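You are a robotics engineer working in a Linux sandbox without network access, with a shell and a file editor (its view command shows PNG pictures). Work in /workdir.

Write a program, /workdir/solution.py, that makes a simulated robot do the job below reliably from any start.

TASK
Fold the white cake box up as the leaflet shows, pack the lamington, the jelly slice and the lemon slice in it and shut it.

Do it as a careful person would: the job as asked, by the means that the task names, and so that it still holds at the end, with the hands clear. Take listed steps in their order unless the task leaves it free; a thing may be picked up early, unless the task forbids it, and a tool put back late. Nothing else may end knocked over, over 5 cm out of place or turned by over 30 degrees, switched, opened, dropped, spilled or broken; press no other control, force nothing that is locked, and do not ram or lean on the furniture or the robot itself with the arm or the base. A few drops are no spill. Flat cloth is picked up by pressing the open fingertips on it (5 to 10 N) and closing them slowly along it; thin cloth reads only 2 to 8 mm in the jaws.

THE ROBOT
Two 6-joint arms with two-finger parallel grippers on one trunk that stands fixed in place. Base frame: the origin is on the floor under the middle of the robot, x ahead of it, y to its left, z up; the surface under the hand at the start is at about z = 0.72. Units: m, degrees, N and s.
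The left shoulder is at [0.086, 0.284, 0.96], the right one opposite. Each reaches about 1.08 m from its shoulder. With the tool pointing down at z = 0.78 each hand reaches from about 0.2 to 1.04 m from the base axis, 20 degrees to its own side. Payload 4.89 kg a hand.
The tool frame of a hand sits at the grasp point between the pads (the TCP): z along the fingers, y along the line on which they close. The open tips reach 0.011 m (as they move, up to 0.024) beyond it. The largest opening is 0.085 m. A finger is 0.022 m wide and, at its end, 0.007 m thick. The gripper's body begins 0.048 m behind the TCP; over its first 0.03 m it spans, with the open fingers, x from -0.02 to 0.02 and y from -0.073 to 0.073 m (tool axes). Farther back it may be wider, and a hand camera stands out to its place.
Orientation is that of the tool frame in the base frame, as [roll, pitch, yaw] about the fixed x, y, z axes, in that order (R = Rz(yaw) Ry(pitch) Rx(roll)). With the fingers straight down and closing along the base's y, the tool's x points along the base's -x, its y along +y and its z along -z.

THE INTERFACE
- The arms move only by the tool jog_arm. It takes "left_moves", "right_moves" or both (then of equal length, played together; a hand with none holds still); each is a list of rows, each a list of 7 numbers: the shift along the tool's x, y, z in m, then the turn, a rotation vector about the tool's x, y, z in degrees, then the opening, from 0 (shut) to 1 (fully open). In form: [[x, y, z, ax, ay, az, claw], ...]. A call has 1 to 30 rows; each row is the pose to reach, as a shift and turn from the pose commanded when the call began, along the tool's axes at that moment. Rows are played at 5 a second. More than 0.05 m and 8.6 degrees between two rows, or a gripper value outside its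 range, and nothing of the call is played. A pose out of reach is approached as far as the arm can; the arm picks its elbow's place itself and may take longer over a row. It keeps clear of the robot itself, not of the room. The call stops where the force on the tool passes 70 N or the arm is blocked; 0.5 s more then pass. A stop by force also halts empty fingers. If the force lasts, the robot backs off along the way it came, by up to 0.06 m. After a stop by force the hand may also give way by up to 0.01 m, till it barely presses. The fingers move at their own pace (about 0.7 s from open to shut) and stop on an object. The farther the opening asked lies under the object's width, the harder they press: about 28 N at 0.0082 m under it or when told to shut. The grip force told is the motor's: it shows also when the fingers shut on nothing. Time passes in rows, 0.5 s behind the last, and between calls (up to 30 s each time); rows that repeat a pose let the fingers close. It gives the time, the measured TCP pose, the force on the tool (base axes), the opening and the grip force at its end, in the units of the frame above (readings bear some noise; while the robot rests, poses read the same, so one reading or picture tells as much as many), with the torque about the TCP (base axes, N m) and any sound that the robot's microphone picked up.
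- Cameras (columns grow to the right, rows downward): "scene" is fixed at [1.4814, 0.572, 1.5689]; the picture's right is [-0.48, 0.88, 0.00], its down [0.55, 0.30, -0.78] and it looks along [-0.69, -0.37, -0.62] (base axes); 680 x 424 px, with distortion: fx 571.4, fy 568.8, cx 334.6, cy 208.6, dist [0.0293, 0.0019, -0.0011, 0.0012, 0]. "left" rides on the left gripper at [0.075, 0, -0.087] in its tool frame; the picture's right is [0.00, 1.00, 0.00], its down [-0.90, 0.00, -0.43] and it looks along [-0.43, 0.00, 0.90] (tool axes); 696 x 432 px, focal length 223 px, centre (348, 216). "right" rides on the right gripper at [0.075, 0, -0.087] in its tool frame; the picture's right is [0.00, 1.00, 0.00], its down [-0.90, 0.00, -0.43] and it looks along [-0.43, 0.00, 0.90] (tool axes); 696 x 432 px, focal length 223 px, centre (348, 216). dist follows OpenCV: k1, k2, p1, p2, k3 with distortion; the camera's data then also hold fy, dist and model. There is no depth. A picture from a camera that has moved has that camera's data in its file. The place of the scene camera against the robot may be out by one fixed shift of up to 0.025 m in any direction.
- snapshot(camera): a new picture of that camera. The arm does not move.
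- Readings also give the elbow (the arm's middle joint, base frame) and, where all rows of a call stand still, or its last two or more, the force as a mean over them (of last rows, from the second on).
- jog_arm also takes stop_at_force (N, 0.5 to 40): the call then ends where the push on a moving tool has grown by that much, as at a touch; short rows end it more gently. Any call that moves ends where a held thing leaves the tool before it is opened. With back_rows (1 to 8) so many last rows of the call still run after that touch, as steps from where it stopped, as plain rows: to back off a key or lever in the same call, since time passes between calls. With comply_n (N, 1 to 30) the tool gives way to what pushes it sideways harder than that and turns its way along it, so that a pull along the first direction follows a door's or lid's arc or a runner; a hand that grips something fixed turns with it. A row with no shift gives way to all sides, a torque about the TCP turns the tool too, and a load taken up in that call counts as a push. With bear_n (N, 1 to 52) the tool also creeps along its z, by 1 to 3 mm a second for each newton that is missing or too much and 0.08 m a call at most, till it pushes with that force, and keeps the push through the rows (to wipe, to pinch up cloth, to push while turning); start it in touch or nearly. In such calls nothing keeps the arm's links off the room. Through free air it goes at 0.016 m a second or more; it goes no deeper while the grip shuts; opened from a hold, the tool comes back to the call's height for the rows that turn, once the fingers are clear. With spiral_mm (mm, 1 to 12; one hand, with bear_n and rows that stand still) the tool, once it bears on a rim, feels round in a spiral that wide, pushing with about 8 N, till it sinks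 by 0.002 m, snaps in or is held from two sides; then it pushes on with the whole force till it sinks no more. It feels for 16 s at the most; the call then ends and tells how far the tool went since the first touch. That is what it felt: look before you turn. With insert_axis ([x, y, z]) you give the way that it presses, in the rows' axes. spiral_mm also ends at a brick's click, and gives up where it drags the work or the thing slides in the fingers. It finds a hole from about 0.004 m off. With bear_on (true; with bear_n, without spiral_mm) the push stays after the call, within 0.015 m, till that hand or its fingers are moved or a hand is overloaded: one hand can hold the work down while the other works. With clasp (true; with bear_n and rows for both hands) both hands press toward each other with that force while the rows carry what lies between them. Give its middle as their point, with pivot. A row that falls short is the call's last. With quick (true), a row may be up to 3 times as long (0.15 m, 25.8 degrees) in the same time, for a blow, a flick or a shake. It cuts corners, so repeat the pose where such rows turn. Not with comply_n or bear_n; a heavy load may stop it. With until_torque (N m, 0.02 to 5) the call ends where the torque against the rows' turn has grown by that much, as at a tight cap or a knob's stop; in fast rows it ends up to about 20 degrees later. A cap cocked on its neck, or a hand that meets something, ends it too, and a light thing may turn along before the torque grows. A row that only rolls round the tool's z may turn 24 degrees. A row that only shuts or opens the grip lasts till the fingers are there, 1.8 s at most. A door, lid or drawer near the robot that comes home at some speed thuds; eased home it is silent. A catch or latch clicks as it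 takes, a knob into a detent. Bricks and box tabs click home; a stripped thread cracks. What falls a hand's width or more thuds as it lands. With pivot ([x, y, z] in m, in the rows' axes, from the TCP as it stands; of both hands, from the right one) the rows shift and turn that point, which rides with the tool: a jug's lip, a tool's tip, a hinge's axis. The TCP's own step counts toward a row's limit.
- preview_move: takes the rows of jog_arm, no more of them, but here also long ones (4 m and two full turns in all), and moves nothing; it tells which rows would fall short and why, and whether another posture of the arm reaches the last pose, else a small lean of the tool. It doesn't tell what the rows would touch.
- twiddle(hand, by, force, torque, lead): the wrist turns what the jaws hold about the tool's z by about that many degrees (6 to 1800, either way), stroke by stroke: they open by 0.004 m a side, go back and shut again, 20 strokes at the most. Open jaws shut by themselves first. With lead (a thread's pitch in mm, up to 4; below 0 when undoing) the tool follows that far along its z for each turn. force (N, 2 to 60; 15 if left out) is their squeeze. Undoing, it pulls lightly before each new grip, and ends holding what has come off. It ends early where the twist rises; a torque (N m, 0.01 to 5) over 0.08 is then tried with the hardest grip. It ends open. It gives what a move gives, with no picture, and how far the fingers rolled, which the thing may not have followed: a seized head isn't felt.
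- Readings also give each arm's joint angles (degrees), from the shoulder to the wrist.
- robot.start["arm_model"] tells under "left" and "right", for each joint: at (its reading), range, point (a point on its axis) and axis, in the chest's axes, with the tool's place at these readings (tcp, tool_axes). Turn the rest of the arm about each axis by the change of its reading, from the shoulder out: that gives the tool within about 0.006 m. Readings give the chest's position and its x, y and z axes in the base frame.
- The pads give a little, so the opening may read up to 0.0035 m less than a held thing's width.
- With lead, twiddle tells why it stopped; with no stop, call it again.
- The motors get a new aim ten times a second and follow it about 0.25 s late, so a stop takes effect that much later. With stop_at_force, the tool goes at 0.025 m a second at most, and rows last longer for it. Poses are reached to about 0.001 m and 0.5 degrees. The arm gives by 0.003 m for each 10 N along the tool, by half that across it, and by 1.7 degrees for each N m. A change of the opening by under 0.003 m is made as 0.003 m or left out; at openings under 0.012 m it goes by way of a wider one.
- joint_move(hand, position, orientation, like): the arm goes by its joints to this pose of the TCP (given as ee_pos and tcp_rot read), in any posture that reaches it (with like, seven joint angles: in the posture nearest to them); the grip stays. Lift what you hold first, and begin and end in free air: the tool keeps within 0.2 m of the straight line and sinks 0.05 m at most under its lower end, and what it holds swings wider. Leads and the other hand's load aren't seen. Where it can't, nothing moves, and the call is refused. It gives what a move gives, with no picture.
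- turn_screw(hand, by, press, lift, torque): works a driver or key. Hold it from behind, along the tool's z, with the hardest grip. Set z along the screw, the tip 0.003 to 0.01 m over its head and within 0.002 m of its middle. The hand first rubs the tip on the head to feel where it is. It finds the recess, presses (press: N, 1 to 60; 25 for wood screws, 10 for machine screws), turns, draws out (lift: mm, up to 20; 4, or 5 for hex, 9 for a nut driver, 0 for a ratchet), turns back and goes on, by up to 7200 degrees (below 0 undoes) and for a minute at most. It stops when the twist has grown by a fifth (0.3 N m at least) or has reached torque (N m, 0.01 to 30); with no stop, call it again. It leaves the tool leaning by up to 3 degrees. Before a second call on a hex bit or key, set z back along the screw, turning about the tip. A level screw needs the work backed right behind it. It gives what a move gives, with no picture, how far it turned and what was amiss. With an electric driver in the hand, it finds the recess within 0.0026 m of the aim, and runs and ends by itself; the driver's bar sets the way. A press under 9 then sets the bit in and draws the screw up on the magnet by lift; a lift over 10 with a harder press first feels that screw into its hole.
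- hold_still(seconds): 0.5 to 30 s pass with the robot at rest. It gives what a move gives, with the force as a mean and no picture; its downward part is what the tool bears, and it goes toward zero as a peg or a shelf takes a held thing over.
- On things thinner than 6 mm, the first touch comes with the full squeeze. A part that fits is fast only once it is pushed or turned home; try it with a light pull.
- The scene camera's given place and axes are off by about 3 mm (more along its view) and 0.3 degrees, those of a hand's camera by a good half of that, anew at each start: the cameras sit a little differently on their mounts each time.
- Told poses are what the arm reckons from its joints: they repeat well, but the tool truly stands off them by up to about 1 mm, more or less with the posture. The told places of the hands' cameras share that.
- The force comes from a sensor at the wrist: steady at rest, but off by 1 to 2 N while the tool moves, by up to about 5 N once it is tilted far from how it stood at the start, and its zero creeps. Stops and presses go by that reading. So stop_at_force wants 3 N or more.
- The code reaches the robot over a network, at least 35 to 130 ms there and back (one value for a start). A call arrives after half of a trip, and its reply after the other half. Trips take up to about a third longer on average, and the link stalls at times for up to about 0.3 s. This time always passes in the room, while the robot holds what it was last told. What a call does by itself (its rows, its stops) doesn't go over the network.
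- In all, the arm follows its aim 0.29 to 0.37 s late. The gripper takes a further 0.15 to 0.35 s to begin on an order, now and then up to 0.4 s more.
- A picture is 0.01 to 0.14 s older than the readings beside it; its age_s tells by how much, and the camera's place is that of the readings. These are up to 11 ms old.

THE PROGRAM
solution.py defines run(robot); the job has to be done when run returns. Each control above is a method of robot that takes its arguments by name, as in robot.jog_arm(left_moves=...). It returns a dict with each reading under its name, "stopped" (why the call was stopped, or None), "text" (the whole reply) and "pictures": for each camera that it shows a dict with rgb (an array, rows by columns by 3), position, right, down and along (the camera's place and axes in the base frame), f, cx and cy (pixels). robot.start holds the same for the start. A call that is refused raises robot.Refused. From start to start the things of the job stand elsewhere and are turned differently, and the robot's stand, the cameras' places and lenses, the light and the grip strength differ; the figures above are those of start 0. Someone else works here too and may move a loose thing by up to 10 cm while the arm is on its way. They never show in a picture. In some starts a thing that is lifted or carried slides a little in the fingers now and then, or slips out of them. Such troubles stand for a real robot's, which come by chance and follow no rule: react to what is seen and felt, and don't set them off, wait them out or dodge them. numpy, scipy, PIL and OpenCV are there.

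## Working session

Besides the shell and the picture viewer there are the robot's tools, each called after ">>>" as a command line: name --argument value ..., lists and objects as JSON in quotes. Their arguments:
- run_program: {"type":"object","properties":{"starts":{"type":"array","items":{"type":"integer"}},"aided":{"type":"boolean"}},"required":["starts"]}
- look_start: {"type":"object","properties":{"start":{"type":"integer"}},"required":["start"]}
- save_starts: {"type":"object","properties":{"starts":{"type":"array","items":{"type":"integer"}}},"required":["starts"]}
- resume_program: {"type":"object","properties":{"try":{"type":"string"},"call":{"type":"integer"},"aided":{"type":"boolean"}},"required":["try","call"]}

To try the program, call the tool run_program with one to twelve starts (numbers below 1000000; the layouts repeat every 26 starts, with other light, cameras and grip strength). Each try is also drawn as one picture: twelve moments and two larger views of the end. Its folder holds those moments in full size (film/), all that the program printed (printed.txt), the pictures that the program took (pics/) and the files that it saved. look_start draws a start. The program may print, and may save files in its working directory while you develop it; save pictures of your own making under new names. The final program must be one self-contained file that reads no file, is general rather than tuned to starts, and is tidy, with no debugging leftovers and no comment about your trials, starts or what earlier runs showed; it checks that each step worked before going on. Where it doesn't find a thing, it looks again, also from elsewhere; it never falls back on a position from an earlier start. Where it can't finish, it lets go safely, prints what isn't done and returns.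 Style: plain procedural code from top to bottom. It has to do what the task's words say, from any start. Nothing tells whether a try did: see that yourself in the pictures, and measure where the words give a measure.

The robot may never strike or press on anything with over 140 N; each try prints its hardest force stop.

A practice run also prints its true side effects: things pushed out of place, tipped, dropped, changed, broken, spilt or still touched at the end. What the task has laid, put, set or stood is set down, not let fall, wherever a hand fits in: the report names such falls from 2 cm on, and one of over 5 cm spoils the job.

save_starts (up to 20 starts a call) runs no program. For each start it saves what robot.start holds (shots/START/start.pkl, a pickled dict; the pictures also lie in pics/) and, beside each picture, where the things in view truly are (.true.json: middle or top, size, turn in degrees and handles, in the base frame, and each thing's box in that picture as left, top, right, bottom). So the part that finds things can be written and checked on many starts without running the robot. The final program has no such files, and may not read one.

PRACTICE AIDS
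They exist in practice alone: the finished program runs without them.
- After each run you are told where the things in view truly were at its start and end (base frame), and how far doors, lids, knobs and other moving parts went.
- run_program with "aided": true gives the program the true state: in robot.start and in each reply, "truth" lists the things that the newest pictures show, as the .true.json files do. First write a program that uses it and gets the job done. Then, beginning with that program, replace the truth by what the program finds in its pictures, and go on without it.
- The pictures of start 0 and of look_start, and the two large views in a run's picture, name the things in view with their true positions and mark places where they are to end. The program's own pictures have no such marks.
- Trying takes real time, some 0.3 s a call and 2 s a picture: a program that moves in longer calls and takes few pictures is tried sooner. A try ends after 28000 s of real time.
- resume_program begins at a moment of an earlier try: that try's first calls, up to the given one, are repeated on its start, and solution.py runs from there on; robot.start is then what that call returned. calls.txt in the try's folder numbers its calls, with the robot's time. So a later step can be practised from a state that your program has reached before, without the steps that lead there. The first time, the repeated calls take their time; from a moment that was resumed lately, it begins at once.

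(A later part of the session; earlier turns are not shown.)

>>> run_program --starts '[32,34,36,38,59,63]' --aided true

```text
start 32: the program ran to its end; ended at 931 s after 393 calls; force stops 0; side effects: none; picture: runs/044_start32/film.png
truly, at the start (base frame, m): white cake box middle [0.679, -0.128, 0.721], turned 93.0 degrees; lamington middle [0.859, 0.168, 0.743], turned -162.0 degrees; white cake box inside top [0.677, -0.128, 0.723], turned 93.0 degrees; jelly slice middle [0.878, 0.095, 0.742], turned -169.0 degrees; lemon slice middle [0.896, 0.023, 0.742], turned -164.0 degrees; cake box leaflet middle [0.724, -0.395, 0.853], turned 179.0 degrees; white cake box left back ear middle [0.573, -0.242, 0.721], turned to 0.0 degrees (shut 90.0, open 0.0); white cake box left side middle [0.685, -0.236, 0.721], turned to -0.0 degrees (shut 90.0, open 0.0); white cake box right back ear middle [0.561, -0.026, 0.721], turned to 0.0 degrees (shut 90.0, open 0.0); white cake box left lid wing middle [0.46, -0.238, 0.721], turned to 0.0 degrees (shut 90.0, open 0.0); white cake box right lid wing middle [0.449, -0.043, 0.721], turned to 0.0 degrees (shut 90.0, open 0.0); white cake box right side middle [0.673, -0.02, 0.721], turned to -0.0 degrees (shut 90.0, open 0.0); white cake box back wall middle [0.566, -0.134, 0.721], turned to -0.0 degrees (shut 90.0, open 0.0); white cake box left front ear middle [0.797, -0.23, 0.721], turned to -0.0 degrees (shut 90.0, open 0.0); white cake box lid middle [0.458, -0.14, 0.721], turned to 0.0 degrees (shut 90.0, open 0.0); white cake box front wall middle [0.792, -0.122, 0.721], turned to -0.0 degrees (shut 90.0, open 0.0)
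truly, at the end (base frame, m): white cake box middle [0.55, -0.001, 0.721], turned 19.0 degrees; lamington middle [0.586, -0.018, 0.736], turned -161.0 degrees; white cake box inside top [0.549, 0.0, 0.723], turned 19.0 degrees; jelly slice middle [0.568, 0.043, 0.735], turned 109.0 degrees; lemon slice middle [0.509, 0.024, 0.735], turned 109.0 degrees; white cake box left lid wing middle [0.476, -0.022, 0.752], turned to 92.9 degrees (shut 90.0, open 0.0); white cake box lid middle [0.548, 0.005, 0.772], turned to 93.3 degrees (shut 90.0, open 0.0); white cake box left side middle [0.472, -0.027, 0.748], turned to 89.5 degrees (shut 90.0, open 0.0); white cake box left back ear middle [0.473, 0.061, 0.748], turned to 89.5 degrees (shut 90.0, open 0.0); white cake box back wall middle [0.522, 0.082, 0.748], turned to 88.2 degrees (shut 90.0, open 0.0); white cake box wall top middle [0.576, -0.08, 0.775], turned to 87.1 degrees (shut 90.0, open 0.0); white cake box lid flap middle [0.574, -0.073, 0.748], turned to 85.2 degrees (shut 90.0, open 0.0); white cake box inner wall middle [0.575, -0.077, 0.749], turned to 93.4 degrees (shut 90.0, open 0.0); white cake box right back ear middle [0.573, 0.095, 0.748], turned to 89.5 degrees (shut 90.0, open 0.0); white cake box front wall middle [0.577, -0.083, 0.748], turned to 89.5 degrees (shut 90.0, open 0.0); white cake box right lid wing middle [0.621, 0.027, 0.752], turned to 92.7 degrees (shut 90.0, open 0.0)
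truly, parts that move: white cake box left back ear turns from 90 (shut) to 0 (open) degrees: 0 at the start, -27.5 to 157.8 on the way, 89.5 at the end; white cake box left side turns from 90 (shut) to 0 (open) degrees: -0 at the start, -0 to 146.2 on the way, 89.5 at the end; white cake box right back ear turns from 90 (shut) to 0 (open) degrees: 0 at the start, -23.8 to 158.1 on the way, 89.5 at the end; white cake box left lid wing turns from 90 (shut) to 0 (open) degrees: 0 at the start, 0 to 160 on the way, 92.9 at the end; white cake box right lid wing turns from 90 (shut) to 0 (open) degrees: 0 at the start, 0 to 159.5 on the way, 92.7 at the end; white cake box right side turns from 90 (shut) to 0 (open) degrees: -0 at the start, -0 to 144.8 on the way, 89.5 at the end; white cake box back wall turns from 90 (shut) to 0 (open) degrees: -0 at the start, -0.1 to 88.2 on the way, 88.2 at the end; white cake box left front ear turns from 90 (shut) to 0 (open) degrees: -0 at the start, -27.6 to 152.9 on the way, 89.6 at the end
9,-0.2) flap=64/67
685   see#63 l   0.94/119 err(-1.0,-0.8,-0.2) flap=63/67
699   raise [-1.4  3.8 -3. ] 3.2 box(-1.5,-0.8,0.3) BW=88 flap=43 FW=90 IW=96 LBE=92 LFE=90 LS=89 LW=94? lid=13? RBE=91 RFE=90 RS=89 RW=94? WT=84
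718     own 0.97/69 lead 46.9 = 37
718   see#64 l back wall  0.84/221 err(0.8,-1.1,-0.1) BW=37/37
718 CHECKPOINT cakes 288
718 lamington 24 left slot [  29.   28. -720.] lean 0 skew 0 tilt 0
728   see#65 lamington [859.  169.   18.5] base 10 score 1.00 err [ 0.  -1.  -0.5] z [0.73, 0.756] tilt 0
743   grip 34.8 [2.2, 2.3, 1.9, 2.9]
754   grip 34.8 [2.5, 1.7, 2.2, 1.9]
754   see#67 lr   0.91/229 err(0.2,-1.1,-0.4) 
761   set down None [ 0.3 -0.3  0.1] 0.0
765   see#68 lamington [586.4 -16.9  18.5] base 3.0 score 0.99 err [-0.4 -1.1  0.5] z [0.723, 0.749] tilt 0
765 CHECKPOINT cakes 314
765 jelly slice 24 left slot [ -36.   31. -720.] lean 0 skew 0 tilt 0
771   see#69 jelly slice [878.5  96.5  11.5] base 10 score 0.94 err [-0.5 -1.5 -0.5] z [0.73, 0.755] tilt 0
786   grip 35.2 [1.8, 1.7, 1.8, 1.7]
802   grip 35.2 [1.9, 1.2, 1.8, 1.9]
802   see#71 lr   0.89/179 err(-0.6,0.3,-0.0) 
809   set down None [ 0.5 -0.3  0.2] 0.0
813   see#72 jelly slice [569.2  43.9 -71.5] base 3.0 score 1.00 err [-1.2 -0.9  0.5] z [0.723, 0.748] tilt 0
813 CHECKPOINT cakes 340
813 lemon slice 30 left slot [ -36.  -31. -720.] lean -12 skew 0 tilt 0
826   see#73 lemon slice [897.   24.5  16.5] base 10 score 1.00 err [-1.  -1.5 -0.5] z [0.73, 0.753] tilt 0
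841   grip 35.5 [1.7, 1.9, 1.4, 1.8]
857   grip 35.5 [0.9, 1.7, 1.3, 1.4]
857   see#75 lr   0.89/235 err(0.1,0.2,-0.1) BW=40/37
864   set down None [ 0.5 -0.5  0.6] 0.0
868   see#76 lemon slice [509.   25.3 -71.5] base 3.0 score 0.92 err [-0.  -1.3  0.5] z [0.723, 0.746] tilt 0
868 CHECKPOINT lid 369
868 lid choice 5 left (-90, -12) hold [ 96. -79.  78.] 180.0 [-39. -22.]
882   see#78 lr   0.82/374 err(-0.7,-0.4,0.2) 
888   see#79 l   0.72/239 err(1.1,-0.2,0.2) 
901   over [ 0.1 -0.   1.3] box(1.3,0.3,0.1) BW=37? flap=62 FW=90 IW=94 LBE=92? LFE=90 LS=89 LW=94 lid=56 RBE=91? RFE=90 RS=89 RW=94 WT=85
906   tuck [ 2.7 -0.2  1.2] box(1.3,0.3,0.1) BW=37? flap=103 FW=90 IW=94 LBE=92? LFE=90 LS=89 LW=93 lid=81 RBE=91? RFE=90 RS=89 RW=93 WT=85
915   down [ 0.4 -0.3  1.2] box(1.3,0.3,0.1) BW=37? flap=85 FW=90 IW=93 LBE=92? LFE=90 LS=90 LW=93 lid=93 RBE=91? RFE=90 RS=90 RW=93 WT=87
928     own 0.99/84 lead 41.1 = 94
928   see#80 r lid  0.83/223 err(-0.6,0.2,0.2) lid=94/93 RW=96/93 WT=84/87
The box is folded, packed and shut.

start 34: the program ran to its end; ended at 976 s after 423 calls; force stops 0; side effects: none; picture: runs/044_start34/film.png
truly, at the start (base frame, m): white cake box middle [0.685, 0.086, 0.721], turned 5.0 degrees; lamington middle [0.995, 0.187, 0.743], turned 51.0 degrees; white cake box inside top [0.685, 0.088, 0.723], turned 5.0 degrees; jelly slice middle [0.94, 0.238, 0.742], turned 44.0 degrees; lemon slice middle [0.885, 0.29, 0.742], turned 49.0 degrees; white cake box left lid wing middle [0.568, 0.301, 0.721], turned to 0.0 degrees (shut 90.0, open 0.0); cake box leaflet middle [0.658, -0.242, 0.853], turned -177.0 degrees; white cake box left front ear middle [0.588, -0.035, 0.721], turned to -0.0 degrees (shut 90.0, open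 0.0); white cake box lid flap middle [0.657, 0.409, 0.721], turned to 0.0 degrees (shut 90.0, open 0.0); white cake box lid middle [0.666, 0.307, 0.721], turned to 0.0 degrees (shut 90.0, open 0.0); white cake box left back ear middle [0.568, 0.189, 0.721], turned to 0.0 degrees (shut 90.0, open 0.0); white cake box wall top middle [0.698, -0.057, 0.721], turned to -0.0 degrees (shut 90.0, open 0.0); white cake box inner wall middle [0.701, -0.086, 0.721], turned to -0.0 degrees (shut 90.0, open 0.0); white cake box front wall middle [0.695, -0.027, 0.721], turned to -0.0 degrees (shut 90.0, open 0.0); white cake box left side middle [0.578, 0.077, 0.721], turned to -0.0 degrees (shut 90.0, open 0.0); white cake box back wall middle [0.676, 0.199, 0.721], turned to -0.0 degrees (shut 90.0, open 0.0)
truly, at the end (base frame, m): white cake box middle [0.558, 0.084, 0.721], turned -27.0 degrees; white cake box inside top [0.559, 0.085, 0.723], turned -27.0 degrees; white cake box lid middle [0.561, 0.09, 0.773], turned to 93.3 degrees (shut 90.0, open 0.0); white cake box left lid wing middle [0.492, 0.122, 0.752], turned to 92.1 degrees (shut 90.0, open 0.0); white cake box left side middle [0.485, 0.12, 0.748], turned to 89.5 degrees (shut 90.0, open 0.0); white cake box back wall middle [0.597, 0.162, 0.748], turned to 87.7 degrees (shut 90.0, open 0.0); white cake box wall top middle [0.521, 0.009, 0.774], turned to 91.0 degrees (shut 90.0, open 0.0); cake box leaflet middle [0.658, -0.242, 0.853], turned -177.0 degrees; white cake box lid flap middle [0.524, 0.016, 0.75], turned to 85.1 degrees (shut 90.0, open 0.0); white cake box inner wall middle [0.522, 0.012, 0.748], turned to 89.5 degrees (shut 90.0, open 0.0); white cake box right back ear middle [0.642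, 0.135, 0.748], turned to 89.5 degrees (shut 90.0, open 0.0); white cake box front wall middle [0.519, 0.006, 0.748], turned to 89.5 degrees (shut 90.0, open 0.0); white cake box right lid wing middle [0.628, 0.053, 0.752], turned to 92.0 degrees (shut 90.0, open 0.0); white cake box right side middle [0.631, 0.047, 0.748], turned to 89.5 degrees (shut 90.0, open 0.0); dusting cloth middle [0.822, -0.512, 0.773], its own corners [[0.719, -0.405, 0.774], [0.713, -0.609, 0.773], [0.919, -0.616, 0.773], [0.925, -0.411, 0.774]], 100% lying open
truly, parts that move: white cake box left lid wing turns from 90 (shut) to 0 (open) degrees: 0 at the start, 0 to 159 on the way, 92.1 at the end; white cake box left front ear turns from 90 (shut) to 0 (open) degrees: -0 at the start, -26.9 to 155.4 on the way, 89.6 at the end; white cake box lid flap turns from 90 (shut) to 0 (open) degrees: 0 at the start, 0 to 117.1 on the way, 85.1 at the end; white cake box lid turns from 90 (shut) to 0 (open) degrees: 0 at the start, -0.3 to 93.4 on the way, 93.3 at the end; white cake box left back ear turns from 90 (shut) to 0 (open) degrees: 0 at the start, -26.8 to 156.1 on the way, 89.5 at the end; white cake box wall top turns from 90 (shut) to 0 (open) degrees: -0 at the start, -0 to 147.1 on the way, 91 at the end; white cake box inner wall turns from 90 (shut) to 0 (open) degrees: -0 at the start, -0 to 109.3 on the way, 89.5 at the end; white cake box front wall turns from 90 (shut) to 0 (open) degrees: -0 at the start, -0 to 91.2 on the way, 89.5 at the end
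=90 IW=99 LBE=89? LFE=90 LS=89 LW=93? lid=6 RBE=90 RFE=90 RS=89 RW=93? WT=80
758     own 0.90/124 lead 80.3 = 36
758   see#72 l back wall  0.87/280 err(-1.2,-0.7,-0.0) BW=36/36 WT=84/80
758 CHECKPOINT cakes 317
758 lamington 17 left slot [ -33.   -0. -720.] lean -30 skew -10 tilt 0
772   see#73 lamington [993.5 185.5  50.5] base 10 score 1.00 err [1.5 1.5 0.5] z [0.73, 0.756] tilt 0
788   grip 35.4 [1.3, 1.6, 1.6, 1.9]
801   grip 35.4 [1.3, 1.6, 1.3, 1.7]
801   see#75 lr   0.96/207 err(-0.4,1.8,0.2) WT=84/80
811   set down None [-0.4 -2.   3.8] 0.0
816   see#76 lamington [569.2 115.4 -25.5] base 3.0 score 0.42 err [ 0.8  0.6 -1.5] z [0.723, 0.749] tilt 0
820   see#78 lamington [568.7 114.9 -26.5] base 3.0 score 1.00 err [ 1.3  1.1 -0.5] z [0.723, 0.749] tilt 0
820 CHECKPOINT cakes 349
820 jelly slice 25 left slot [  32.  -31. -720.] lean 0 skew 0 tilt 0
827   see#79 jelly slice [940.5 238.5  43.5] base 10 score 0.99 err [-0.5 -0.5  0.5] z [0.73, 0.755] tilt 0
842   grip 34.7 [2.0, 1.5, 1.8, 2.4]
854   grip 34.7 [1.5, 1.9, 1.8, 2.2]
854   see#81 lr   0.83/189 err(0.3,1.8,0.0) WT=84/80
866   set down None [-0.9 -0.9  2.8] 0.0
870   see#82 jelly slice [514.7  68.8  63.5] base 3.0 score 1.00 err [0.3 0.2 0.5] z [0.723, 0.748] tilt 0
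870 CHECKPOINT cakes 375
870 lemon slice 31 left slot [  32.   31. -720.] lean 0 skew 0 tilt 0
877   see#83 lemon slice [885.5 289.5  49.5] base 10 score 1.00 err [-0.5  0.5 -0.5] z [0.73, 0.753] tilt 0
891   grip 35.4 [1.7, 1.5, 1.5, 1.3]
903   grip 35.4 [1.8, 1.3, 1.4, 1.8]
903   see#85 lr   0.86/196 err(0.3,1.8,0.4) WT=84/81
916   set down None [-0.2 -1.   1.1] 0.0
920   see#86 lemon slice [571.3  43.4  63.5] base 3.0 score 1.00 err [-0.3 -1.4 -0.5] z [0.723, 0.746] tilt 0
920 CHECKPOINT lid 401
920 lid choice 0 left (90, 24) hold [93. 76. 79.] 180.0 [ 33. -17.]
928   see#88 lr   0.84/309 err(0.5,-0.4,-0.3) WT=84/81
935   see#89 l   0.71/184 err(0.5,-1.1,-0.2) 
948   over [-0.9 -0.4  1.9] box(1.0,-0.9,-360.0) BW=36? flap=65 FW=90 IW=90 LBE=90 LFE=90? LS=89 LW=93 lid=56 RBE=90? RFE=90 RS=89 RW=93 WT=89
953   tuck [ 1.3 -2.   1.3] box(0.6,-0.8,-360.1) BW=36? flap=101 FW=90 IW=90 LBE=90? LFE=90? LS=89 LW=92 lid=81 RBE=89 RFE=90 RS=89 RW=92 WT=89
960   down [-0.9  0.   1.5] box(0.6,-0.8,-359.9) BW=36? flap=85 FW=90 IW=90 LBE=90? LFE=90? LS=90 LW=92 lid=93 RBE=90 RFE=90 RS=90 RW=92 WT=91
973     own 0.88/64 lead 41.7 = 95
973   see#90 l lid  0.93/184 err(-1.0,-0.4,-0.1) IW=96/90 lid=95/93 WT=84/91
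The box is folded, packed and shut.

start 36: the program ran to its end; ended at 891 s after 374 calls; force stops 0; side effects: none; picture: runs/044_start36/film.png
truly, at the start (base frame, m): white cake box middle [0.744, -0.01, 0.721], turned 17.0 degrees; lamington middle [0.975, 0.007, 0.743], turned -180.0 degrees; white cake box inside top [0.744, -0.009, 0.723], turned 17.0 degrees; jelly slice middle [0.97, -0.068, 0.742], turned 173.0 degrees; lemon slice middle [0.965, -0.142, 0.742], turned 178.0 degrees; cake box leaflet middle [0.65, -0.347, 0.853], turned 180.0 degrees; white cake box left front ear middle [0.675, -0.15, 0.721], turned to -0.0 degrees (shut 90.0, open 0.0); white cake box lid flap middle [0.647, 0.299, 0.721], turned to 0.0 degrees (shut 90.0, open 0.0); white cake box inner wall middle [0.796, -0.175, 0.721], turned to -0.0 degrees (shut 90.0, open 0.0); white cake box wall top middle [0.787, -0.147, 0.721], turned to -0.0 degrees (shut 90.0, open 0.0); white cake box right lid wing middle [0.77, 0.233, 0.721], turned to 0.0 degrees (shut 90.0, open 0.0); white cake box lid middle [0.678, 0.201, 0.721], turned to 0.0 degrees (shut 90.0, open 0.0); white cake box front wall middle [0.778, -0.119, 0.721], turned to -0.0 degrees (shut 90.0, open 0.0); white cake box left lid wing middle [0.584, 0.175, 0.721], turned to 0.0 degrees (shut 90.0, open 0.0); white cake box left side middle [0.641, -0.043, 0.721], turned to -0.0 degrees (shut 90.0, open 0.0); white cake box right back ear middle [0.814, 0.129, 0.721], turned to 0.0 degrees (shut 90.0, open 0.0)
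truly, at the end (base frame, m): white cake box inside top [0.558, -0.001, 0.723], turned -29.0 degrees; white cake box lid middle [0.56, 0.004, 0.773], turned to 93.4 degrees (shut 90.0, open 0.0); white cake box left lid wing middle [0.492, 0.038, 0.752], turned to 91.3 degrees (shut 90.0, open 0.0); white cake box left side middle [0.485, 0.037, 0.748], turned to 89.5 degrees (shut 90.0, open 0.0); cake box leaflet middle [0.652, -0.349, 0.853], turned -180.0 degrees; white cake box back wall middle [0.599, 0.074, 0.748], turned to 87.7 degrees (shut 90.0, open 0.0); white cake box wall top middle [0.516, -0.076, 0.774], turned to 91.1 degrees (shut 90.0, open 0.0); white cake box lid flap middle [0.52, -0.069, 0.749], turned to 85.0 degrees (shut 90.0, open 0.0); white cake box inner wall middle [0.518, -0.073, 0.748], turned to 89.3 degrees (shut 90.0, open 0.0); white cake box front wall middle [0.515, -0.078, 0.748], turned to 89.5 degrees (shut 90.0, open 0.0); white cake box right lid wing middle [0.625, -0.036, 0.752], turned to 92.1 degrees (shut 90.0, open 0.0); white cake box right side middle [0.628, -0.042, 0.748], turned to 89.5 degrees (shut 90.0, open 0.0)
truly, parts that move: white cake box left front ear turns from 90 (shut) to 0 (open) degrees: -0 at the start, -23.1 to 154.4 on the way, 89.6 at the end; white cake box lid flap turns from 90 (shut) to 0 (open) degrees: 0 at the start, 0 to 116.5 on the way, 85 at the end; white cake box inner wall turns from 90 (shut) to 0 (open) degrees: -0 at the start, -0 to 99.2 on the way, 89.3 at the end; white cake box wall top turns from 90 (shut) to 0 (open) degrees: -0 at the start, -0 to 144 on the way, 91.1 at the end; white cake box right lid wing turns from 90 (shut) to 0 (open) degrees: 0 at the start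, 0 to 159 on the way, 92.1 at the end; white cake box lid turns from 90 (shut) to 0 (open) degrees: 0 at the start, -1 to 93.4 on the way, 93.4 at the end; white cake box front wall turns from 90 (shut) to 0 (open) degrees: -0 at the start, -0 to 90.3 on the way, 89.5 at the end; white cake box left lid wing turns from 90 (shut) to 0 (open) degrees: 0 at the start, 0 to 157.4 on the way, 91.3 at the end
lr   0.71/197 err(-0.2,0.4,0.2) 
659   see#61 l   0.77/131 err(0.2,-0.2,0.2) 
673   raise [-1.8  3.4 -6.9] 2.7 box(-1.2,1.0,0.2) BW=88 flap=46 FW=90 IW=98 LBE=90 LFE=90 LS=89 LW=93? lid=6 RBE=90? RFE=90 RS=89 RW=92? WT=82
694     own 0.92/72 lead 52.3 = 37
694   see#62 l back wall  0.74/224 err(1.6,-0.7,-0.1) BW=37/37
694 CHECKPOINT cakes 274
694 lamington 25 left slot [  29.    0. -720.] lean 30 skew 0 tilt 0
702   see#63 lamington [978.    8.    1.5] base 10 score 0.87 err [-3.  -1.  -1.5] z [0.73, 0.756] tilt 0
716   grip 34.5 [3.1, 3.1, 3.1, 3.2]
728   grip 34.5 [2.5, 2.9, 2.9, 2.6]
728   see#65 lr   0.95/207 err(1.2,1.2,0.0) 
736   set down None [-0.4 -0.2  0.6] 0.0
740   see#66 lamington [537.  -24.  -27.5] base 3.0 score 0.95 err [ 0.  -1.  -0.5] z [0.723, 0.749] tilt 0
740 CHECKPOINT cakes 299
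740 jelly slice 25 right slot [ -36.   31. -720.] lean -24 skew 0 tilt 0
752   see#67 jelly slice [969.5 -68.   -6.5] base 10 score 1.00 err [ 0.5  0.  -0.5] z [0.73, 0.755] tilt 0
766   grip 35.7 [1.2, 2.0, 1.8, 1.9]
777   grip 35.7 [1.4, 1.5, 1.7, 0.9]
777   see#69 lr   0.82/331 err(0.7,-0.6,0.2) 
784   set down None [ 0.1 -1.2  0. ] 0.0
789   see#70 jelly slice [601.2  13.8  60.5] base 3.0 score 0.62 err [-0.2  0.2  0.5] z [0.723, 0.748] tilt 0
789 CHECKPOINT cakes 326
789 lemon slice 29 right slot [ -36.  -31. -720.] lean 18 skew 0 tilt 0
795   see#71 lemon slice [ 965.5 -142.5   -1.5] base 10 score 1.00 err [-0.5  0.5 -0.5] z [0.73, 0.753] tilt 0
810   grip 34.5 [2.6, 2.8, 3.2, 2.9]
822   grip 34.5 [2.8, 3.0, 2.8, 2.8]
822   see#73 lr   0.84/235 err(0.4,-1.1,0.3) 
829   set down None [ 1.3  0.4 -0.5] 0.0
834   see#74 lemon slice [549.3  44.8  61.5] base 3.0 score 1.00 err [-0.3 -0.8 -0.5] z [0.723, 0.746] tilt 0
834 CHECKPOINT lid 351
834 lid choice 2 left (90, 12) hold [93. 79. 78.] 180.0 [ 38. -22.]
844   see#76 lr   0.92/356 err(0.3,0.6,0.2) 
851   see#77 l   0.88/214 err(2.0,-0.2,-0.0) LBE=94/90
864   over [-0.9 -0.8  1.2] box(2.2,-0.3,0.1) BW=35? flap=66 FW=90 IW=91 LBE=90? LFE=90 LS=89 LW=93 lid=55 RBE=90? RFE=90 RS=89 RW=92 WT=89
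870   tuck [1.4 1.7 1.2] box(2.2,-0.3,0.1) BW=35? flap=102 FW=90 IW=90 LBE=90? LFE=90 LS=89 LW=92 lid=81 RBE=90? RFE=90 RS=89 RW=91 WT=89
877   down [-0.5  0.2  1.4] box(2.2,-0.3,0.1) BW=35? flap=85 FW=90 IW=89 LBE=90? LFE=90 LS=90 LW=92 lid=93 RBE=90? RFE=90 RS=90 RW=91 WT=91
888     own 0.91/64 lead 40.0 = 94
888   see#78 l lid  0.92/183 err(0.6,-1.3,-0.1) IW=96/89 lid=94/93 WT=84/91
The box is folded, packed and shut.

start 38: the program ran to its end; ended at 545 s after 210 calls; force stops 0; side effects: none; picture: runs/044_start38/film.png
truly, at the start (base frame, m): white cake box middle [0.63, 0.122, 0.721], turned 98.0 degrees; lamington middle [0.985, 0.206, 0.743], turned 166.0 degrees; white cake box inside top [0.628, 0.122, 0.723], turned 98.0 degrees; jelly slice middle [0.962, 0.135, 0.742], turned 159.0 degrees; lemon slice middle [0.939, 0.064, 0.742], turned 164.0 degrees; cake box leaflet middle [0.579, -0.179, 0.853], turned -174.0 degrees; white cake box right side middle [0.614, 0.229, 0.721], turned to -0.0 degrees (shut 90.0, open 0.0); white cake box right back ear middle [0.503, 0.213, 0.721], turned to 0.0 degrees (shut 90.0, open 0.0); white cake box right front ear middle [0.726, 0.245, 0.721], turned to -0.0 degrees (shut 90.0, open 0.0); white cake box left back ear middle [0.534, -0.001, 0.721], turned to 0.0 degrees (shut 90.0, open 0.0); white cake box back wall middle [0.517, 0.106, 0.721], turned to -0.0 degrees (shut 90.0, open 0.0); white cake box front wall middle [0.742, 0.139, 0.721], turned to -0.0 degrees (shut 90.0, open 0.0); white cake box left lid wing middle [0.421, -0.006, 0.721], turned to 0.0 degrees (shut 90.0, open 0.0); white cake box right lid wing middle [0.393, 0.187, 0.721], turned to 0.0 degrees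 (shut 90.0, open 0.0); white cake box left side middle [0.645, 0.015, 0.721], turned to -0.0 degrees (shut 90.0, open 0.0); white cake box wall top middle [0.771, 0.143, 0.721], turned to -0.0 degrees (shut 90.0, open 0.0)
truly, at the end (base frame, m): white cake box middle [0.613, 0.161, 0.722], turned 98.0 degrees; lamington middle [0.985, 0.206, 0.743], turned 166.0 degrees; white cake box inside top [0.611, 0.16, 0.723], turned 98.0 degrees; jelly slice middle [0.962, 0.135, 0.742], turned 159.0 degrees; lemon slice middle [0.939, 0.064, 0.742], turned 164.0 degrees; white cake box wall top middle [0.695, 0.172, 0.775], turned to 83.1 degrees (shut 90.0, open 0.0); white cake box inner wall middle [0.692, 0.171, 0.749], turned to 96.1 degrees (shut 90.0, open 0.0); white cake box front wall middle [0.699, 0.172, 0.748], turned to 89.5 degrees (shut 90.0, open 0.0); white cake box right front ear middle [0.688, 0.224, 0.748], turned to 89.6 degrees (shut 90.0, open 0.0); white cake box left front ear middle [0.702, 0.12, 0.748], turned to 89.6 degrees (shut 90.0, open 0.0); white cake box right back ear middle [0.524, 0.202, 0.748], turned to 91.0 degrees (shut 90.0, open 0.0); white cake box left back ear middle [0.538, 0.098, 0.748], turned to 91.3 degrees (shut 90.0, open 0.0); white cake box right side middle [0.602, 0.242, 0.748], turned to 89.1 degrees (shut 90.0, open 0.0); white cake box left side middle [0.623, 0.08, 0.748], turned to 89.3 degrees (shut 90.0, open 0.0); white cake box back wall middle [0.5, 0.146, 0.721], turned to -0.0 degrees (shut 90.0, open 0.0); white cake box lid middle [0.393, 0.131, 0.721], turned to 0.0 degrees (shut 90.0, open 0.0)
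truly, parts that move: white cake box right side turns from 90 (shut) to 0 (open) degrees: -0 at the start, -0 to 145.3 on the way, 89.1 at the end; white cake box right back ear turns from 90 (shut) to 0 (open) degrees: 0 at the start, -24.9 to 157.2 on the way, 91 at the end; white cake box right front ear turns from 90 (shut) to 0 (open) degrees: -0 at the start, -24.9 to 152 on the way, 89.6 at the end; white cake box left back ear turns from 90 (shut) to 0 (open) degrees: 0 at the start, -27.2 to 158 on the way, 91.3 at the end; white cake box back wall turns from 90 (shut) to 0 (open) degrees: -0 at the start, -0 to 0.3 on the way, -0 at the end; white cake box front wall turns from 90 (shut) to 0 (open) degrees: -0 at the start, -0 to 90.5 on the way, 89.5 at the end; white cake box left lid wing turns from 90 (shut) to 0 (open) degrees: 0 at the start, 0 to 0 on the way, 0 at the end; white cake box right lid wing turns from 90 (shut) to 0 (open) degrees: 0 at the start, 0 to 0 on the way, 0 at the end
0.6  2.9] box(-0.3,-0.5,0.1) IW=17 LBE=91 LFE=88 LS=80 RBE=91 RFE=86 RS=80 WT=20
488   creased [165.4  -0.1  12. ] [-0.3  0.6 -0.7] 67 box(0.5,-0.0,-0.1) IW=6 LBE=91 LFE=88 LS=80 RBE=91 RFE=86 RS=80 WT=85
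494   edge 0.1 -4.6 [139.7   0.1   0.8] [ 8.8 -1.2 -0.9]
495   edge 0.1 -6.4 [139.1   0.3   1.8] [12.3 -0.7 -0.7]
498   lifted True -0.9 [5.1 1.1 1.3] box(1.5,0.4,0.1) FW=41 IW=6 LBE=91 LFE=88 LS=80 RBE=91 RFE=86 RS=80 WT=88
   >> ['stopped in row 22 (left hand): the held thing left the tool; the commanded pose is now the measured one']
512   roll [89.6  0.6 30.4] [-0.3  0.9  2. ] 38 box(1.5,0.4,0.1) FW=90 IW=30 LBE=91 LFE=92 LS=91 RBE=91 RFE=92 RS=91 WT=98
515   pinch [89.3 -0.1 13.6] [1.6 0.5 2.1] 42 box(1.5,0.4,0.1) FW=90 IW=40 LBE=91 LFE=91 LS=91 RBE=91 RFE=91 RS=91 WT=99
   >> ['stopped in row 7 (left hand): the held thing left the tool; the commanded pose is now the measured one']
518   pinch [89.7  0.1  6.9] [ 4.5 -1.4 -0.6] 34 box(1.5,0.4,0.1) FW=90 IW=53 LBE=91 LFE=90 LS=91 RBE=91 RFE=90 RS=91 WT=98
520   pinch [89.5  0.2  5.7] [ 3.4  1.3 -1.7] 28 box(1.5,0.4,0.1) FW=89 IW=61 LBE=91 LFE=90 LS=91 RBE=91 RFE=90 RS=91 WT=98
523   pinch [90.   0.1  5.9] [-0.7 -1.1 -4.8] 22 box(1.5,0.4,0.1) FW=89 IW=82 LBE=91 LFE=90 LS=90 RBE=91 RFE=90 RS=90 WT=83
525   pinch [90.   0.2  6.2] [ 2.9  0.3 -6.9] 12 box(1.7,0.3,0.1) FW=90 IW=107 LBE=91 LFE=90 LS=90 RBE=91 RFE=90 RS=90 WT=70
526   pinch [89.6  0.   6.8] [ 5.1  1.4 -6.9] 9 box(1.7,0.3,0.1) FW=90 IW=108 LBE=91 LFE=90 LS=90 RBE=91 RFE=90 RS=90 WT=72
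   >> ['heard: click, click']
534 travel dip 4.0 6
   >> ['right hand out of reach, approached as far as the arm can: row 5 (row 5: the arm would meet the other arm; short by 0.007 m and 5.0 degrees)']
front wall: a hand was stopped on its way: out of reach
537 travel dip 4.1 6
   >> ['right hand out of reach, approached as far as the arm can: row 2 (row 2: the arm would meet the other arm; short by 0.006 m and 5.0 degrees)']
a hand was stopped on its way: out of reach
539 travel dip 4.1 6
   >> ['right hand out of reach, approached as far as the arm can: row 2 (row 2: the arm would meet the other arm; short by 0.006 m and 5.0 degrees)']
a hand was stopped on its way: out of reach
541 travel dip 4.1 6
   >> ['right hand out of reach, approached as far as the arm can: row 2 (row 2: the arm would meet the other arm; short by 0.006 m and 5.0 degrees)']
Stopped: a hand was stopped on its way: out of reach. Not done: left wing, right wing, flap, back wall, cakes, lid.

start 59: the program ran to its end; ended at 989 s after 404 calls; force stops 0; side effects: none; picture: runs/044_start59/film.png
truly, at the start (base frame, m): white cake box middle [0.747, 0.223, 0.721], turned 63.0 degrees; lamington middle [0.968, 0.081, 0.743], turned -37.0 degrees; white cake box inside top [0.746, 0.224, 0.723], turned 63.0 degrees; jelly slice middle [1.017, 0.138, 0.742], turned -44.0 degrees; lemon slice middle [1.066, 0.195, 0.742], turned -39.0 degrees; cake box leaflet middle [0.726, -0.176, 0.853], turned -176.0 degrees; white cake box lid flap middle [0.458, 0.371, 0.721], turned to 0.0 degrees (shut 90.0, open 0.0); white cake box right lid wing middle [0.591, 0.413, 0.721], turned to 0.0 degrees (shut 90.0, open 0.0); white cake box lid middle [0.55, 0.324, 0.721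], turned to 0.0 degrees (shut 90.0, open 0.0); white cake box left lid wing middle [0.503, 0.239, 0.721], turned to 0.0 degrees (shut 90.0, open 0.0); white cake box back wall middle [0.646, 0.275, 0.721], turned to -0.0 degrees (shut 90.0, open 0.0); white cake box right back ear middle [0.696, 0.371, 0.721], turned to 0.0 degrees (shut 90.0, open 0.0); white cake box left back ear middle [0.598, 0.178, 0.721], turned to 0.0 degrees (shut 90.0, open 0.0); white cake box left side middle [0.698, 0.127, 0.721], turned to -0.0 degrees (shut 90.0, open 0.0); white cake box right side middle [0.796, 0.32, 0.721], turned to -0.0 degrees (shut 90.0, open 0.0); white cake box left front ear middle [0.798, 0.076, 0.721], turned to -0.0 degrees (shut 90.0, open 0.0)
truly, at the end (base frame, m): white cake box middle [0.616, 0.041, 0.721], turned 105.0 degrees; white cake box inside top [0.615, 0.041, 0.723], turned 105.0 degrees; cake box leaflet middle [0.726, -0.176, 0.853], turned -176.0 degrees; white cake box left lid wing middle [0.633, -0.033, 0.752], turned to 93.2 degrees (shut 90.0, open 0.0); white cake box lid middle [0.61, 0.04, 0.773], turned to 93.3 degrees (shut 90.0, open 0.0); white cake box left side middle [0.638, -0.037, 0.748], turned to 89.5 degrees (shut 90.0, open 0.0); white cake box back wall middle [0.532, 0.018, 0.748], turned to 87.9 degrees (shut 90.0, open 0.0); white cake box wall top middle [0.697, 0.063, 0.775], turned to 88.4 degrees (shut 90.0, open 0.0); white cake box left front ear middle [0.711, 0.013, 0.748], turned to 89.6 degrees (shut 90.0, open 0.0); white cake box lid flap middle [0.69, 0.061, 0.749], turned to 85.2 degrees (shut 90.0, open 0.0); white cake box inner wall middle [0.694, 0.063, 0.749], turned to 92.0 degrees (shut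 90.0, open 0.0); white cake box front wall middle [0.7, 0.064, 0.748], turned to 89.5 degrees (shut 90.0, open 0.0); white cake box right lid wing middle [0.593, 0.114, 0.752], turned to 92.8 degrees (shut 90.0, open 0.0); white cake box right side middle [0.595, 0.12, 0.748], turned to 89.5 degrees (shut 90.0, open 0.0)
truly, parts that move: white cake box lid flap turns from 90 (shut) to 0 (open) degrees: 0 at the start, 0 to 118.1 on the way, 85.2 at the end; white cake box right lid wing turns from 90 (shut) to 0 (open) degrees: 0 at the start, 0 to 159.7 on the way, 92.8 at the end; white cake box lid turns from 90 (shut) to 0 (open) degrees: 0 at the start, -0.7 to 93.3 on the way, 93.3 at the end; white cake box left lid wing turns from 90 (shut) to 0 (open) degrees: 0 at the start, 0 to 160.4 on the way, 93.2 at the end; white cake box back wall turns from 90 (shut) to 0 (open) degrees: -0 at the start, -0.2 to 90.5 on the way, 87.9 at the end; white cake box right back ear turns from 90 (shut) to 0 (open) degrees: 0 at the start, -27.9 to 156.6 on the way, 89.5 at the end; white cake box left back ear turns from 90 (shut) to 0 (open) degrees: 0 at the start, -21.9 to 160.2 on the way, 89.6 at the end; white cake box left side turns from 90 (shut) to 0 (open) degrees: -0 at the start, -0 to 144.1 on the way, 89.5 at the end
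 back wall  0.75/223 err(1.0,0.4,0.1) BW=36/36 LBE=94/91
766 CHECKPOINT cakes 295
766 lamington 19 left slot [  -2.  -31. -720.] lean -18 skew 0 tilt 0
774   see#66 lamington [967.   81.  -36.5] base 10 score 1.00 err [ 1.   0.  -0.5] z [0.73, 0.756] tilt 0
   >> ['stopped in row 3 (left hand): the held thing left the tool; the commanded pose is now the measured one']
791   grip 35.6 [0.9, 0.9, 1.3, 1.2]
809   grip 35.6 [1.4, 0.9, 1.1, 1.2]
809   see#68 lr   0.85/307 err(1.0,-0.9,-0.3) LBE=94/91
816   set down None [ 0.3  0.2 -0.9] 0.0
820   see#69 lamington [620.    9.8  17.5] base 3.0 score 0.79 err [-0.  -0.8 -0.5] z [0.723, 0.749] tilt 0
820 CHECKPOINT cakes 323
820 jelly slice 19 left slot [  29.   34. -720.] lean 30 skew 0 tilt 0
828   see#70 jelly slice [1015.   139.5  -43.5] base 10 score 1.00 err [ 2.  -1.5 -0.5] z [0.73, 0.755] tilt 0
844   grip 35.6 [2.6, 1.8, 1.6, 2.2]
855   grip 35.6 [1.8, 1.9, 2.0, 2.0]
855   see#72 lr   0.88/417 err(1.1,0.4,-0.0) 
863   set down None [-1.6 -2.8  0.5] 0.0
867   see#73 jelly slice [633.   78.3 -74.5] base 3.0 score 1.00 err [ 1.  -0.3  0.5] z [0.723, 0.748] tilt 0
867 CHECKPOINT cakes 349
867 lemon slice 22 left slot [ -33.   34. -720.] lean -42 skew 0 tilt 6
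878   see#74 lemon slice [1065.5  196.   -38.5] base 10 score 1.00 err [ 0.5 -1.  -0.5] z [0.73, 0.753] tilt 0
894   grip 35.6 [1.6, 2.2, 2.1, 1.4]
910   grip 35.6 [1.9, 1.9, 1.8, 1.9]
910   see#76 lr   0.90/279 err(1.1,-1.1,-0.6) 
917   set down None [1.4 3.  1.6] 0.0
922   see#77 lemon slice [574.1  67.8 -65.5] base 3.0 score 0.29 err [-1.1 -2.8 -7.5] z [0.723, 0.746] tilt 0
927   see#79 lemon slice [572.6  66.3 -73.5] base 3.0 score 1.00 err [ 0.4 -1.3  0.5] z [0.723, 0.746] tilt 0
927 CHECKPOINT lid 381
927 lid choice 4 right (90, 12) hold [96. 79. 78.] 0.0 [-5. 44.]
936   see#81 lr   0.91/306 err(1.4,0.0,-0.2) LBE=95/90
943   see#82 r   0.91/232 err(0.8,-0.8,-0.2) LBE=96/90
956   over [-0.7 -0.9  1.5] box(1.7,-0.4,-0.7) BW=77? flap=66 FW=90 IW=94 LBE=90 LFE=90? LS=89 LW=94 lid=56 RBE=93? RFE=90 RS=89 RW=94 WT=86
962   tuck [1.9 1.5 0.6] box(1.7,-0.3,-0.8) BW=87 flap=104 FW=89 IW=93 LBE=90? LFE=90? LS=89 LW=93 lid=81 RBE=93? RFE=90 RS=89 RW=93 WT=86
969   down [ 0.1 -0.2  1.7] box(1.7,-0.3,-0.8) BW=88 flap=85 FW=90 IW=92 LBE=90? LFE=90? LS=90 LW=93 lid=93 RBE=93? RFE=90 RS=90 RW=93 WT=88
976 travel dip 0 6
986     own 0.94/84 lead 42.8 = 94
986   see#83 l lid  0.77/201 err(1.4,-1.1,-0.0) IW=96/92 lid=94/93 WT=84/88
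The box is folded, packed and shut.

start 63: the program ran to its end; ended at 286 s after 116 calls; force stops 0; side effects: none; picture: runs/044_start63/film.png
truly, at the start (base frame, m): white cake box middle [0.766, -0.252, 0.721], turned -166.0 degrees; lamington middle [0.838, 0.185, 0.743], turned 57.0 degrees; white cake box inside top [0.766, -0.254, 0.723], turned -166.0 degrees; jelly slice middle [0.778, 0.23, 0.742], turned 50.0 degrees; lemon slice middle [0.719, 0.276, 0.742], turned 55.0 degrees; small serving board middle [0.778, 0.23, 0.725], turned 53.0 degrees; white cake box right front ear middle [0.634, -0.168, 0.721], turned to -0.0 degrees (shut 90.0, open 0.0); white cake box right side middle [0.661, -0.278, 0.721], turned to -0.0 degrees (shut 90.0, open 0.0); white cake box right back ear middle [0.687, -0.387, 0.721], turned to 0.0 degrees (shut 90.0, open 0.0); white cake box front wall middle [0.739, -0.142, 0.721], turned to -0.0 degrees (shut 90.0, open 0.0); white cake box wall top middle [0.732, -0.113, 0.721], turned to -0.0 degrees (shut 90.0, open 0.0); white cake box inner wall middle [0.725, -0.085, 0.721], turned to -0.0 degrees (shut 90.0, open 0.0); white cake box back wall middle [0.792, -0.362, 0.721], turned to -0.0 degrees (shut 90.0, open 0.0)
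truly, at the end (base frame, m): white cake box middle [0.77, -0.253, 0.722], turned -166.0 degrees; lamington middle [0.838, 0.185, 0.743], turned 57.0 degrees; white cake box inside top [0.77, -0.254, 0.723], turned -166.0 degrees; jelly slice middle [0.778, 0.23, 0.742], turned 50.0 degrees; lemon slice middle [0.719, 0.276, 0.742], turned 55.0 degrees; white cake box right side middle [0.685, -0.274, 0.748], turned to 78.3 degrees (shut 90.0, open 0.0); white cake box right front ear middle [0.693, -0.186, 0.753], turned to 89.7 degrees (shut 90.0, open 0.0); white cake box left front ear middle [0.805, -0.156, 0.753], turned to 86.9 degrees (shut 90.0, open 0.0); white cake box front wall middle [0.742, -0.143, 0.722], turned to 0.0 degrees (shut 90.0, open 0.0); white cake box wall top middle [0.734, -0.114, 0.722], turned to -0.0 degrees (shut 90.0, open 0.0); white cake box inner wall middle [0.727, -0.085, 0.722], turned to -0.0 degrees (shut 90.0, open 0.0); white cake box left side middle [0.854, -0.231, 0.748], turned to 78.7 degrees (shut 90.0, open 0.0); white cake box right back ear middle [0.707, -0.384, 0.746], turned to -11.7 degrees (shut 90.0, open 0.0); white cake box back wall middle [0.798, -0.362, 0.722], turned to 0.0 degrees (shut 90.0, open 0.0); white cake box left back ear middle [0.886, -0.339, 0.747], turned to -9.3 degrees (shut 90.0, open 0.0); cake box leaflet middle [1.047, -0.127, 0.853], turned -97.0 degrees
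truly, parts that move: white cake box right front ear turns from 90 (shut) to 0 (open) degrees: -0 at the start, -27.4 to 153.6 on the way, 89.7 at the end; white cake box right side turns from 90 (shut) to 0 (open) degrees: -0 at the start, -0 to 146.1 on the way, 78.3 at the end; white cake box right back ear turns from 90 (shut) to 0 (open) degrees: 0 at the start, -27.4 to 0 on the way, -11.7 at the end; white cake box front wall turns from 90 (shut) to 0 (open) degrees: -0 at the start, -0 to -0 on the way, 0 at the end; white cake box wall top turns from 90 (shut) to 0 (open) degrees: -0 at the start, -0 to -0 on the way, -0 at the end; white cake box inner wall turns from 90 (shut) to 0 (open) degrees: -0 at the start, -0 to -0 on the way, -0 at the end; white cake box back wall turns from 90 (shut) to 0 (open) degrees: -0 at the start, -0 to -0 on the way, 0 at the end; white cake box left side turns from 90 (shut) to 0 (open) degrees: -0 at the start, -0 to 144.7 on the way, 78.7 at the end
.1,-359.7) LBE=-12 LFE=-12 LS=83 RBE=-23 RFE=-23 RS=145
179 travel dip 0 9
193     own 1.00/43 lead 35.2 = 84
193   see#26 l right side  1.00/126 err(1.4,0.0,0.0) RS=84/84
193 CHECKPOINT left front ear 80
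193 left front ear choice 2 left (90, 4) hold [-45.   0.  29.] 180.0 [  3. -12.]
198   see#28 lr   0.94/186 err(0.2,0.2,0.1) 
207   see#29 l   0.88/104 err(1.1,1.0,0.5) 
223   ear [ 0.4 -1.   0.4] box(0.1,0.2,-359.4) LBE=-12 LFE=154 LS=81 RBE=-9 RFE=-9 RS=84
237     own 0.91/11 lead 6.0 = 90
237   see#30 r left front ear  0.99/88 err(-0.9,1.0,-0.0) LFE=90/90
237 CHECKPOINT right front ear 97
237 right front ear choice -3 right (0, 4) hold [20. 58. 30.] 90.0 [-31.  -8.]
237 travel dip 19.0 6
250   see#32 lr   0.79/280 err(-1.4,0.9,-0.0) 
259   see#33 r   0.99/69 err(-2.0,1.5,-0.1) 
   >> ['the right forearm leant on something, up to 24 N']
272   ear [ 0.3  0.3 -0.6] box(-2.6,0.6,-360.3) LBE=-12 LFE=90 LS=79 RBE=-9 RFE=150 RS=79
   >> ['the right forearm leant on something, up to 58 N', 'hardest press of base, trunk or arm so far: 57 N']
   >> ['hardest press of base, trunk or arm so far: 57 N']
   >> ['left hand out of reach, approached as far as the arm can: row 4 (row 4: the arm would meet the other arm; short by 0.004 m and 0.0 degrees)', 'hardest press of base, trunk or arm so far: 57 N']
right front ear: a hand was stopped on its way: out of reach
   >> ['left hand out of reach, approached as far as the arm can: row 2 (row 2: the arm would meet the other arm; short by 0.008 m and 0.0 degrees)', 'hardest press of base, trunk or arm so far: 57 N']
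a hand was stopped on its way: out of reach
   >> ['left hand out of reach, approached as far as the arm can: row 2 (row 2: the arm would meet the other arm; short by 0.008 m and 0.0 degrees)', 'hardest press of base, trunk or arm so far: 57 N']
a hand was stopped on its way: out of reach
   >> ['left hand out of reach, approached as far as the arm can: row 2 (row 2: the arm would meet the other arm; short by 0.008 m and 0.0 degrees)', 'hardest press of base, trunk or arm so far: 57 N']
Stopped: a hand was stopped on its way: out of reach. Not done: left back ear, right back ear, front wall, left wing, right wing, flap, back wall, cakes, lid.
   >> ['left hand out of reach, approached as far as the arm can: row 2 (row 2: the arm would meet the other arm; short by 0.008 m and 0.0 degrees)', 'hardest press of base, trunk or arm so far: 57 N']
The hands are not clear: a hand was stopped on its way: out of reach.
```

```bash
cd /workdir; grep -v -E "pinch|edge|lifted" runs/044_start63/printed.txt | cut -c1-230 | head -70; echo; grep -E "choice|dip|better|CHECK" runs/044_start38/printed.txt | cut -c1-200; tail -12 runs/044_start63/calls.txt | cut -c1-250
```

```text
21 survey 1.0 872 210 1.0 [np.float32(0.95), np.float32(1.0), np.float32(1.0)] [ 765.3 -251.2  103.6] [1048.7 -125.9  173.2] [[400.0, 1200.0], [-580.0, 600.0]]
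42   see#10 l   1.00/86 err(2.3,0.7,-0.1) 
46   see#11 l   1.00/147 err(0.2,-1.1,0.0) 
49   see#12 l   1.00/83 err(2.4,-1.5,0.0) 
54   see#13 r   1.00/88 err(-0.7,-0.1,0.1) 
58   see#14 r   0.99/138 err(-0.8,0.2,0.1) 
62   see#15 r   1.00/89 err(-0.8,0.2,0.2) 
66 CHECKPOINT left side 29
66 left side choice 16 right (90, 20) hold [ 43. -45.  30.] 180.0 [-8. 31.]
72   see#18 lr   1.00/179 err(0.6,-0.3,0.2) 
80   see#19 r   1.00/76 err(-0.3,-0.3,0.2) 
108   pushed [1.1 8.7 6.5] box(-0.9,-0.1,-359.8) LBE=-27 LFE=-27 LS=146
121     own 0.62/37 lead 19.2 = 84
121   see#20 l left side  0.90/157 err(1.8,0.4,0.2) LS=84/85
121     own 0.60/42 lead 18.1 = 84
121   see#21 ls left side  0.92/286 err(1.5,0.5,0.2) LS=84/85
125     own 0.84/75 lead 44.5 = 85
125   see#22 ll left side  0.95/286 err(0.9,-0.2,0.1) LS=85/85
125 CHECKPOINT right side 55
125 right side choice 4 right (90, 12) hold [13. 45. 30.] 180.0 [-8. 31.]
125 travel dip 4.0 6
136   see#24 lr   0.95/207 err(-1.2,0.0,0.3) 
145   see#25 r   1.00/81 err(-1.8,0.2,0.1) 
172   pushed [-1.3 -8.   6.6] box(-2.6,-1.1,-359.7) LBE=-12 LFE=-12 LS=83 RBE=-23 RFE=-23 RS=145
179 travel dip 0 9
193     own 1.00/43 lead 35.2 = 84
193   see#26 l right side  1.00/126 err(1.4,0.0,0.0) RS=84/84
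193 CHECKPOINT left front ear 80
193 left front ear choice 2 left (90, 4) hold [-45.   0.  29.] 180.0 [  3. -12.]
198   see#28 lr   0.94/186 err(0.2,0.2,0.1) 
207   see#29 l   0.88/104 err(1.1,1.0,0.5) 
223   ear [ 0.4 -1.   0.4] box(0.1,0.2,-359.4) LBE=-12 LFE=154 LS=81 RBE=-9 RFE=-9 RS=84
237     own 0.91/11 lead 6.0 = 90
237   see#30 r left front ear  0.99/88 err(-0.9,1.0,-0.0) LFE=90/90
237 CHECKPOINT right front ear 97
237 right front ear choice -3 right (0, 4) hold [20. 58. 30.] 90.0 [-31.  -8.]
237 travel dip 19.0 6
250   see#32 lr   0.79/280 err(-1.4,0.9,-0.0) 
259   see#33 r   0.99/69 err(-2.0,1.5,-0.1) 
   >> ['the right forearm leant on something, up to 24 N']
272   ear [ 0.3  0.3 -0.6] box(-2.6,0.6,-360.3) LBE=-12 LFE=90 LS=79 RBE=-9 RFE=150 RS=79
   >> ['the right forearm leant on something, up to 58 N', 'hardest press of base, trunk or arm so far: 57 N']
   >> ['hardest press of base, trunk or arm so far: 57 N']
   >> ['left hand out of reach, approached as far as the arm can: row 4 (row 4: the arm would meet the other arm; short by 0.004 m and 0.0 degrees)', 'hardest press of base, trunk or arm so far: 57 N']
right front ear: a hand was stopped on its way: out of reach
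   >> ['left hand out of reach, approached as far as the arm can: row 2 (row 2: the arm would meet the other arm; short by 0.008 m and 0.0 degrees)', 'hardest press of base, trunk or arm so far: 57 N']
a hand was stopped on its way: out of reach
   >> ['left hand out of reach, approached as far as the arm can: row 2 (row 2: the arm would meet the other arm; short by 0.008 m and 0.0 degrees)', 'hardest press of base, trunk or arm so far: 57 N']
a hand was stopped on its way: out of reach
   >> ['left hand out of reach, approached as far as the arm can: row 2 (row 2: the arm would meet the other arm; short by 0.008 m and 0.0 degrees)', 'hardest press of base, trunk or arm so far: 57 N']
Stopped: a hand was stopped on its way: out of reach. Not done: left back ear, right back ear, front wall, left wing, right wing, flap, back wall, cakes, lid.
   >> ['left hand out of reach, approached as far as the arm can: row 2 (row 2: the arm would meet the other arm; short by 0.008 m and 0.0 degrees)', 'hardest press of base, trunk or arm so far: 57 N']
The hands are not clear: a hand was stopped on its way: out of reach.

68 CHECKPOINT left side 30
68 left side choice 14 left (90, 20) hold [-39. -45.  30.] 180.0 [-22.  -3.]
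125 CHECKPOINT right side 52
125 better place right side [631.7 123.    7.9] 11 of 12 151 (array([610. , 160. ,   7.9]), 'left')
168 right side choice 4 right (90, 12) hold [13. 45. 30.] 180.0 [32.  5.]
232 CHECKPOINT left front ear 87
232 left front ear choice 23 left (90, 12) hold [-45. -45.  29.] 450.0 [  2. -12.]
280 CHECKPOINT right front ear 106
280 right front ear choice 20 left (0, 12) hold [-43.  30.  30.] 180.0 [-32.  -5.]
280 travel dip 4.9 9
338 CHECKPOINT left back ear 127
338 left back ear choice 15 left (45, 12) hold [46. -6. 30.] 315.0 [ 18. -13.]
390 CHECKPOINT right back ear 148
390 right back ear choice 14 left (90, 12) hold [49. -9. 30.] 315.0 [ 25. -19.]
390 travel dip 5.0 9
445 CHECKPOINT front wall 167
445 front wall choice 18 left 90 hold [-56.  -6.  30.] 225.0 [-13. -18.]
534 travel dip 4.0 6
537 travel dip 4.1 6
539 travel dip 4.1 6
541 travel dip 4.1 6
105 258.7 s jog_arm
106 258.8 s snapshot
107 261.0 s jog_arm
108 267.8 s jog_arm
109 272.4 s hold_still
110 277.6 s jog_arm
111 279.3 s jog_arm
112 280.9 s jog_arm
113 282.1 s jog_arm
114 283.3 s jog_arm
115 284.4 s jog_arm
116 285.6 s jog_arm
```

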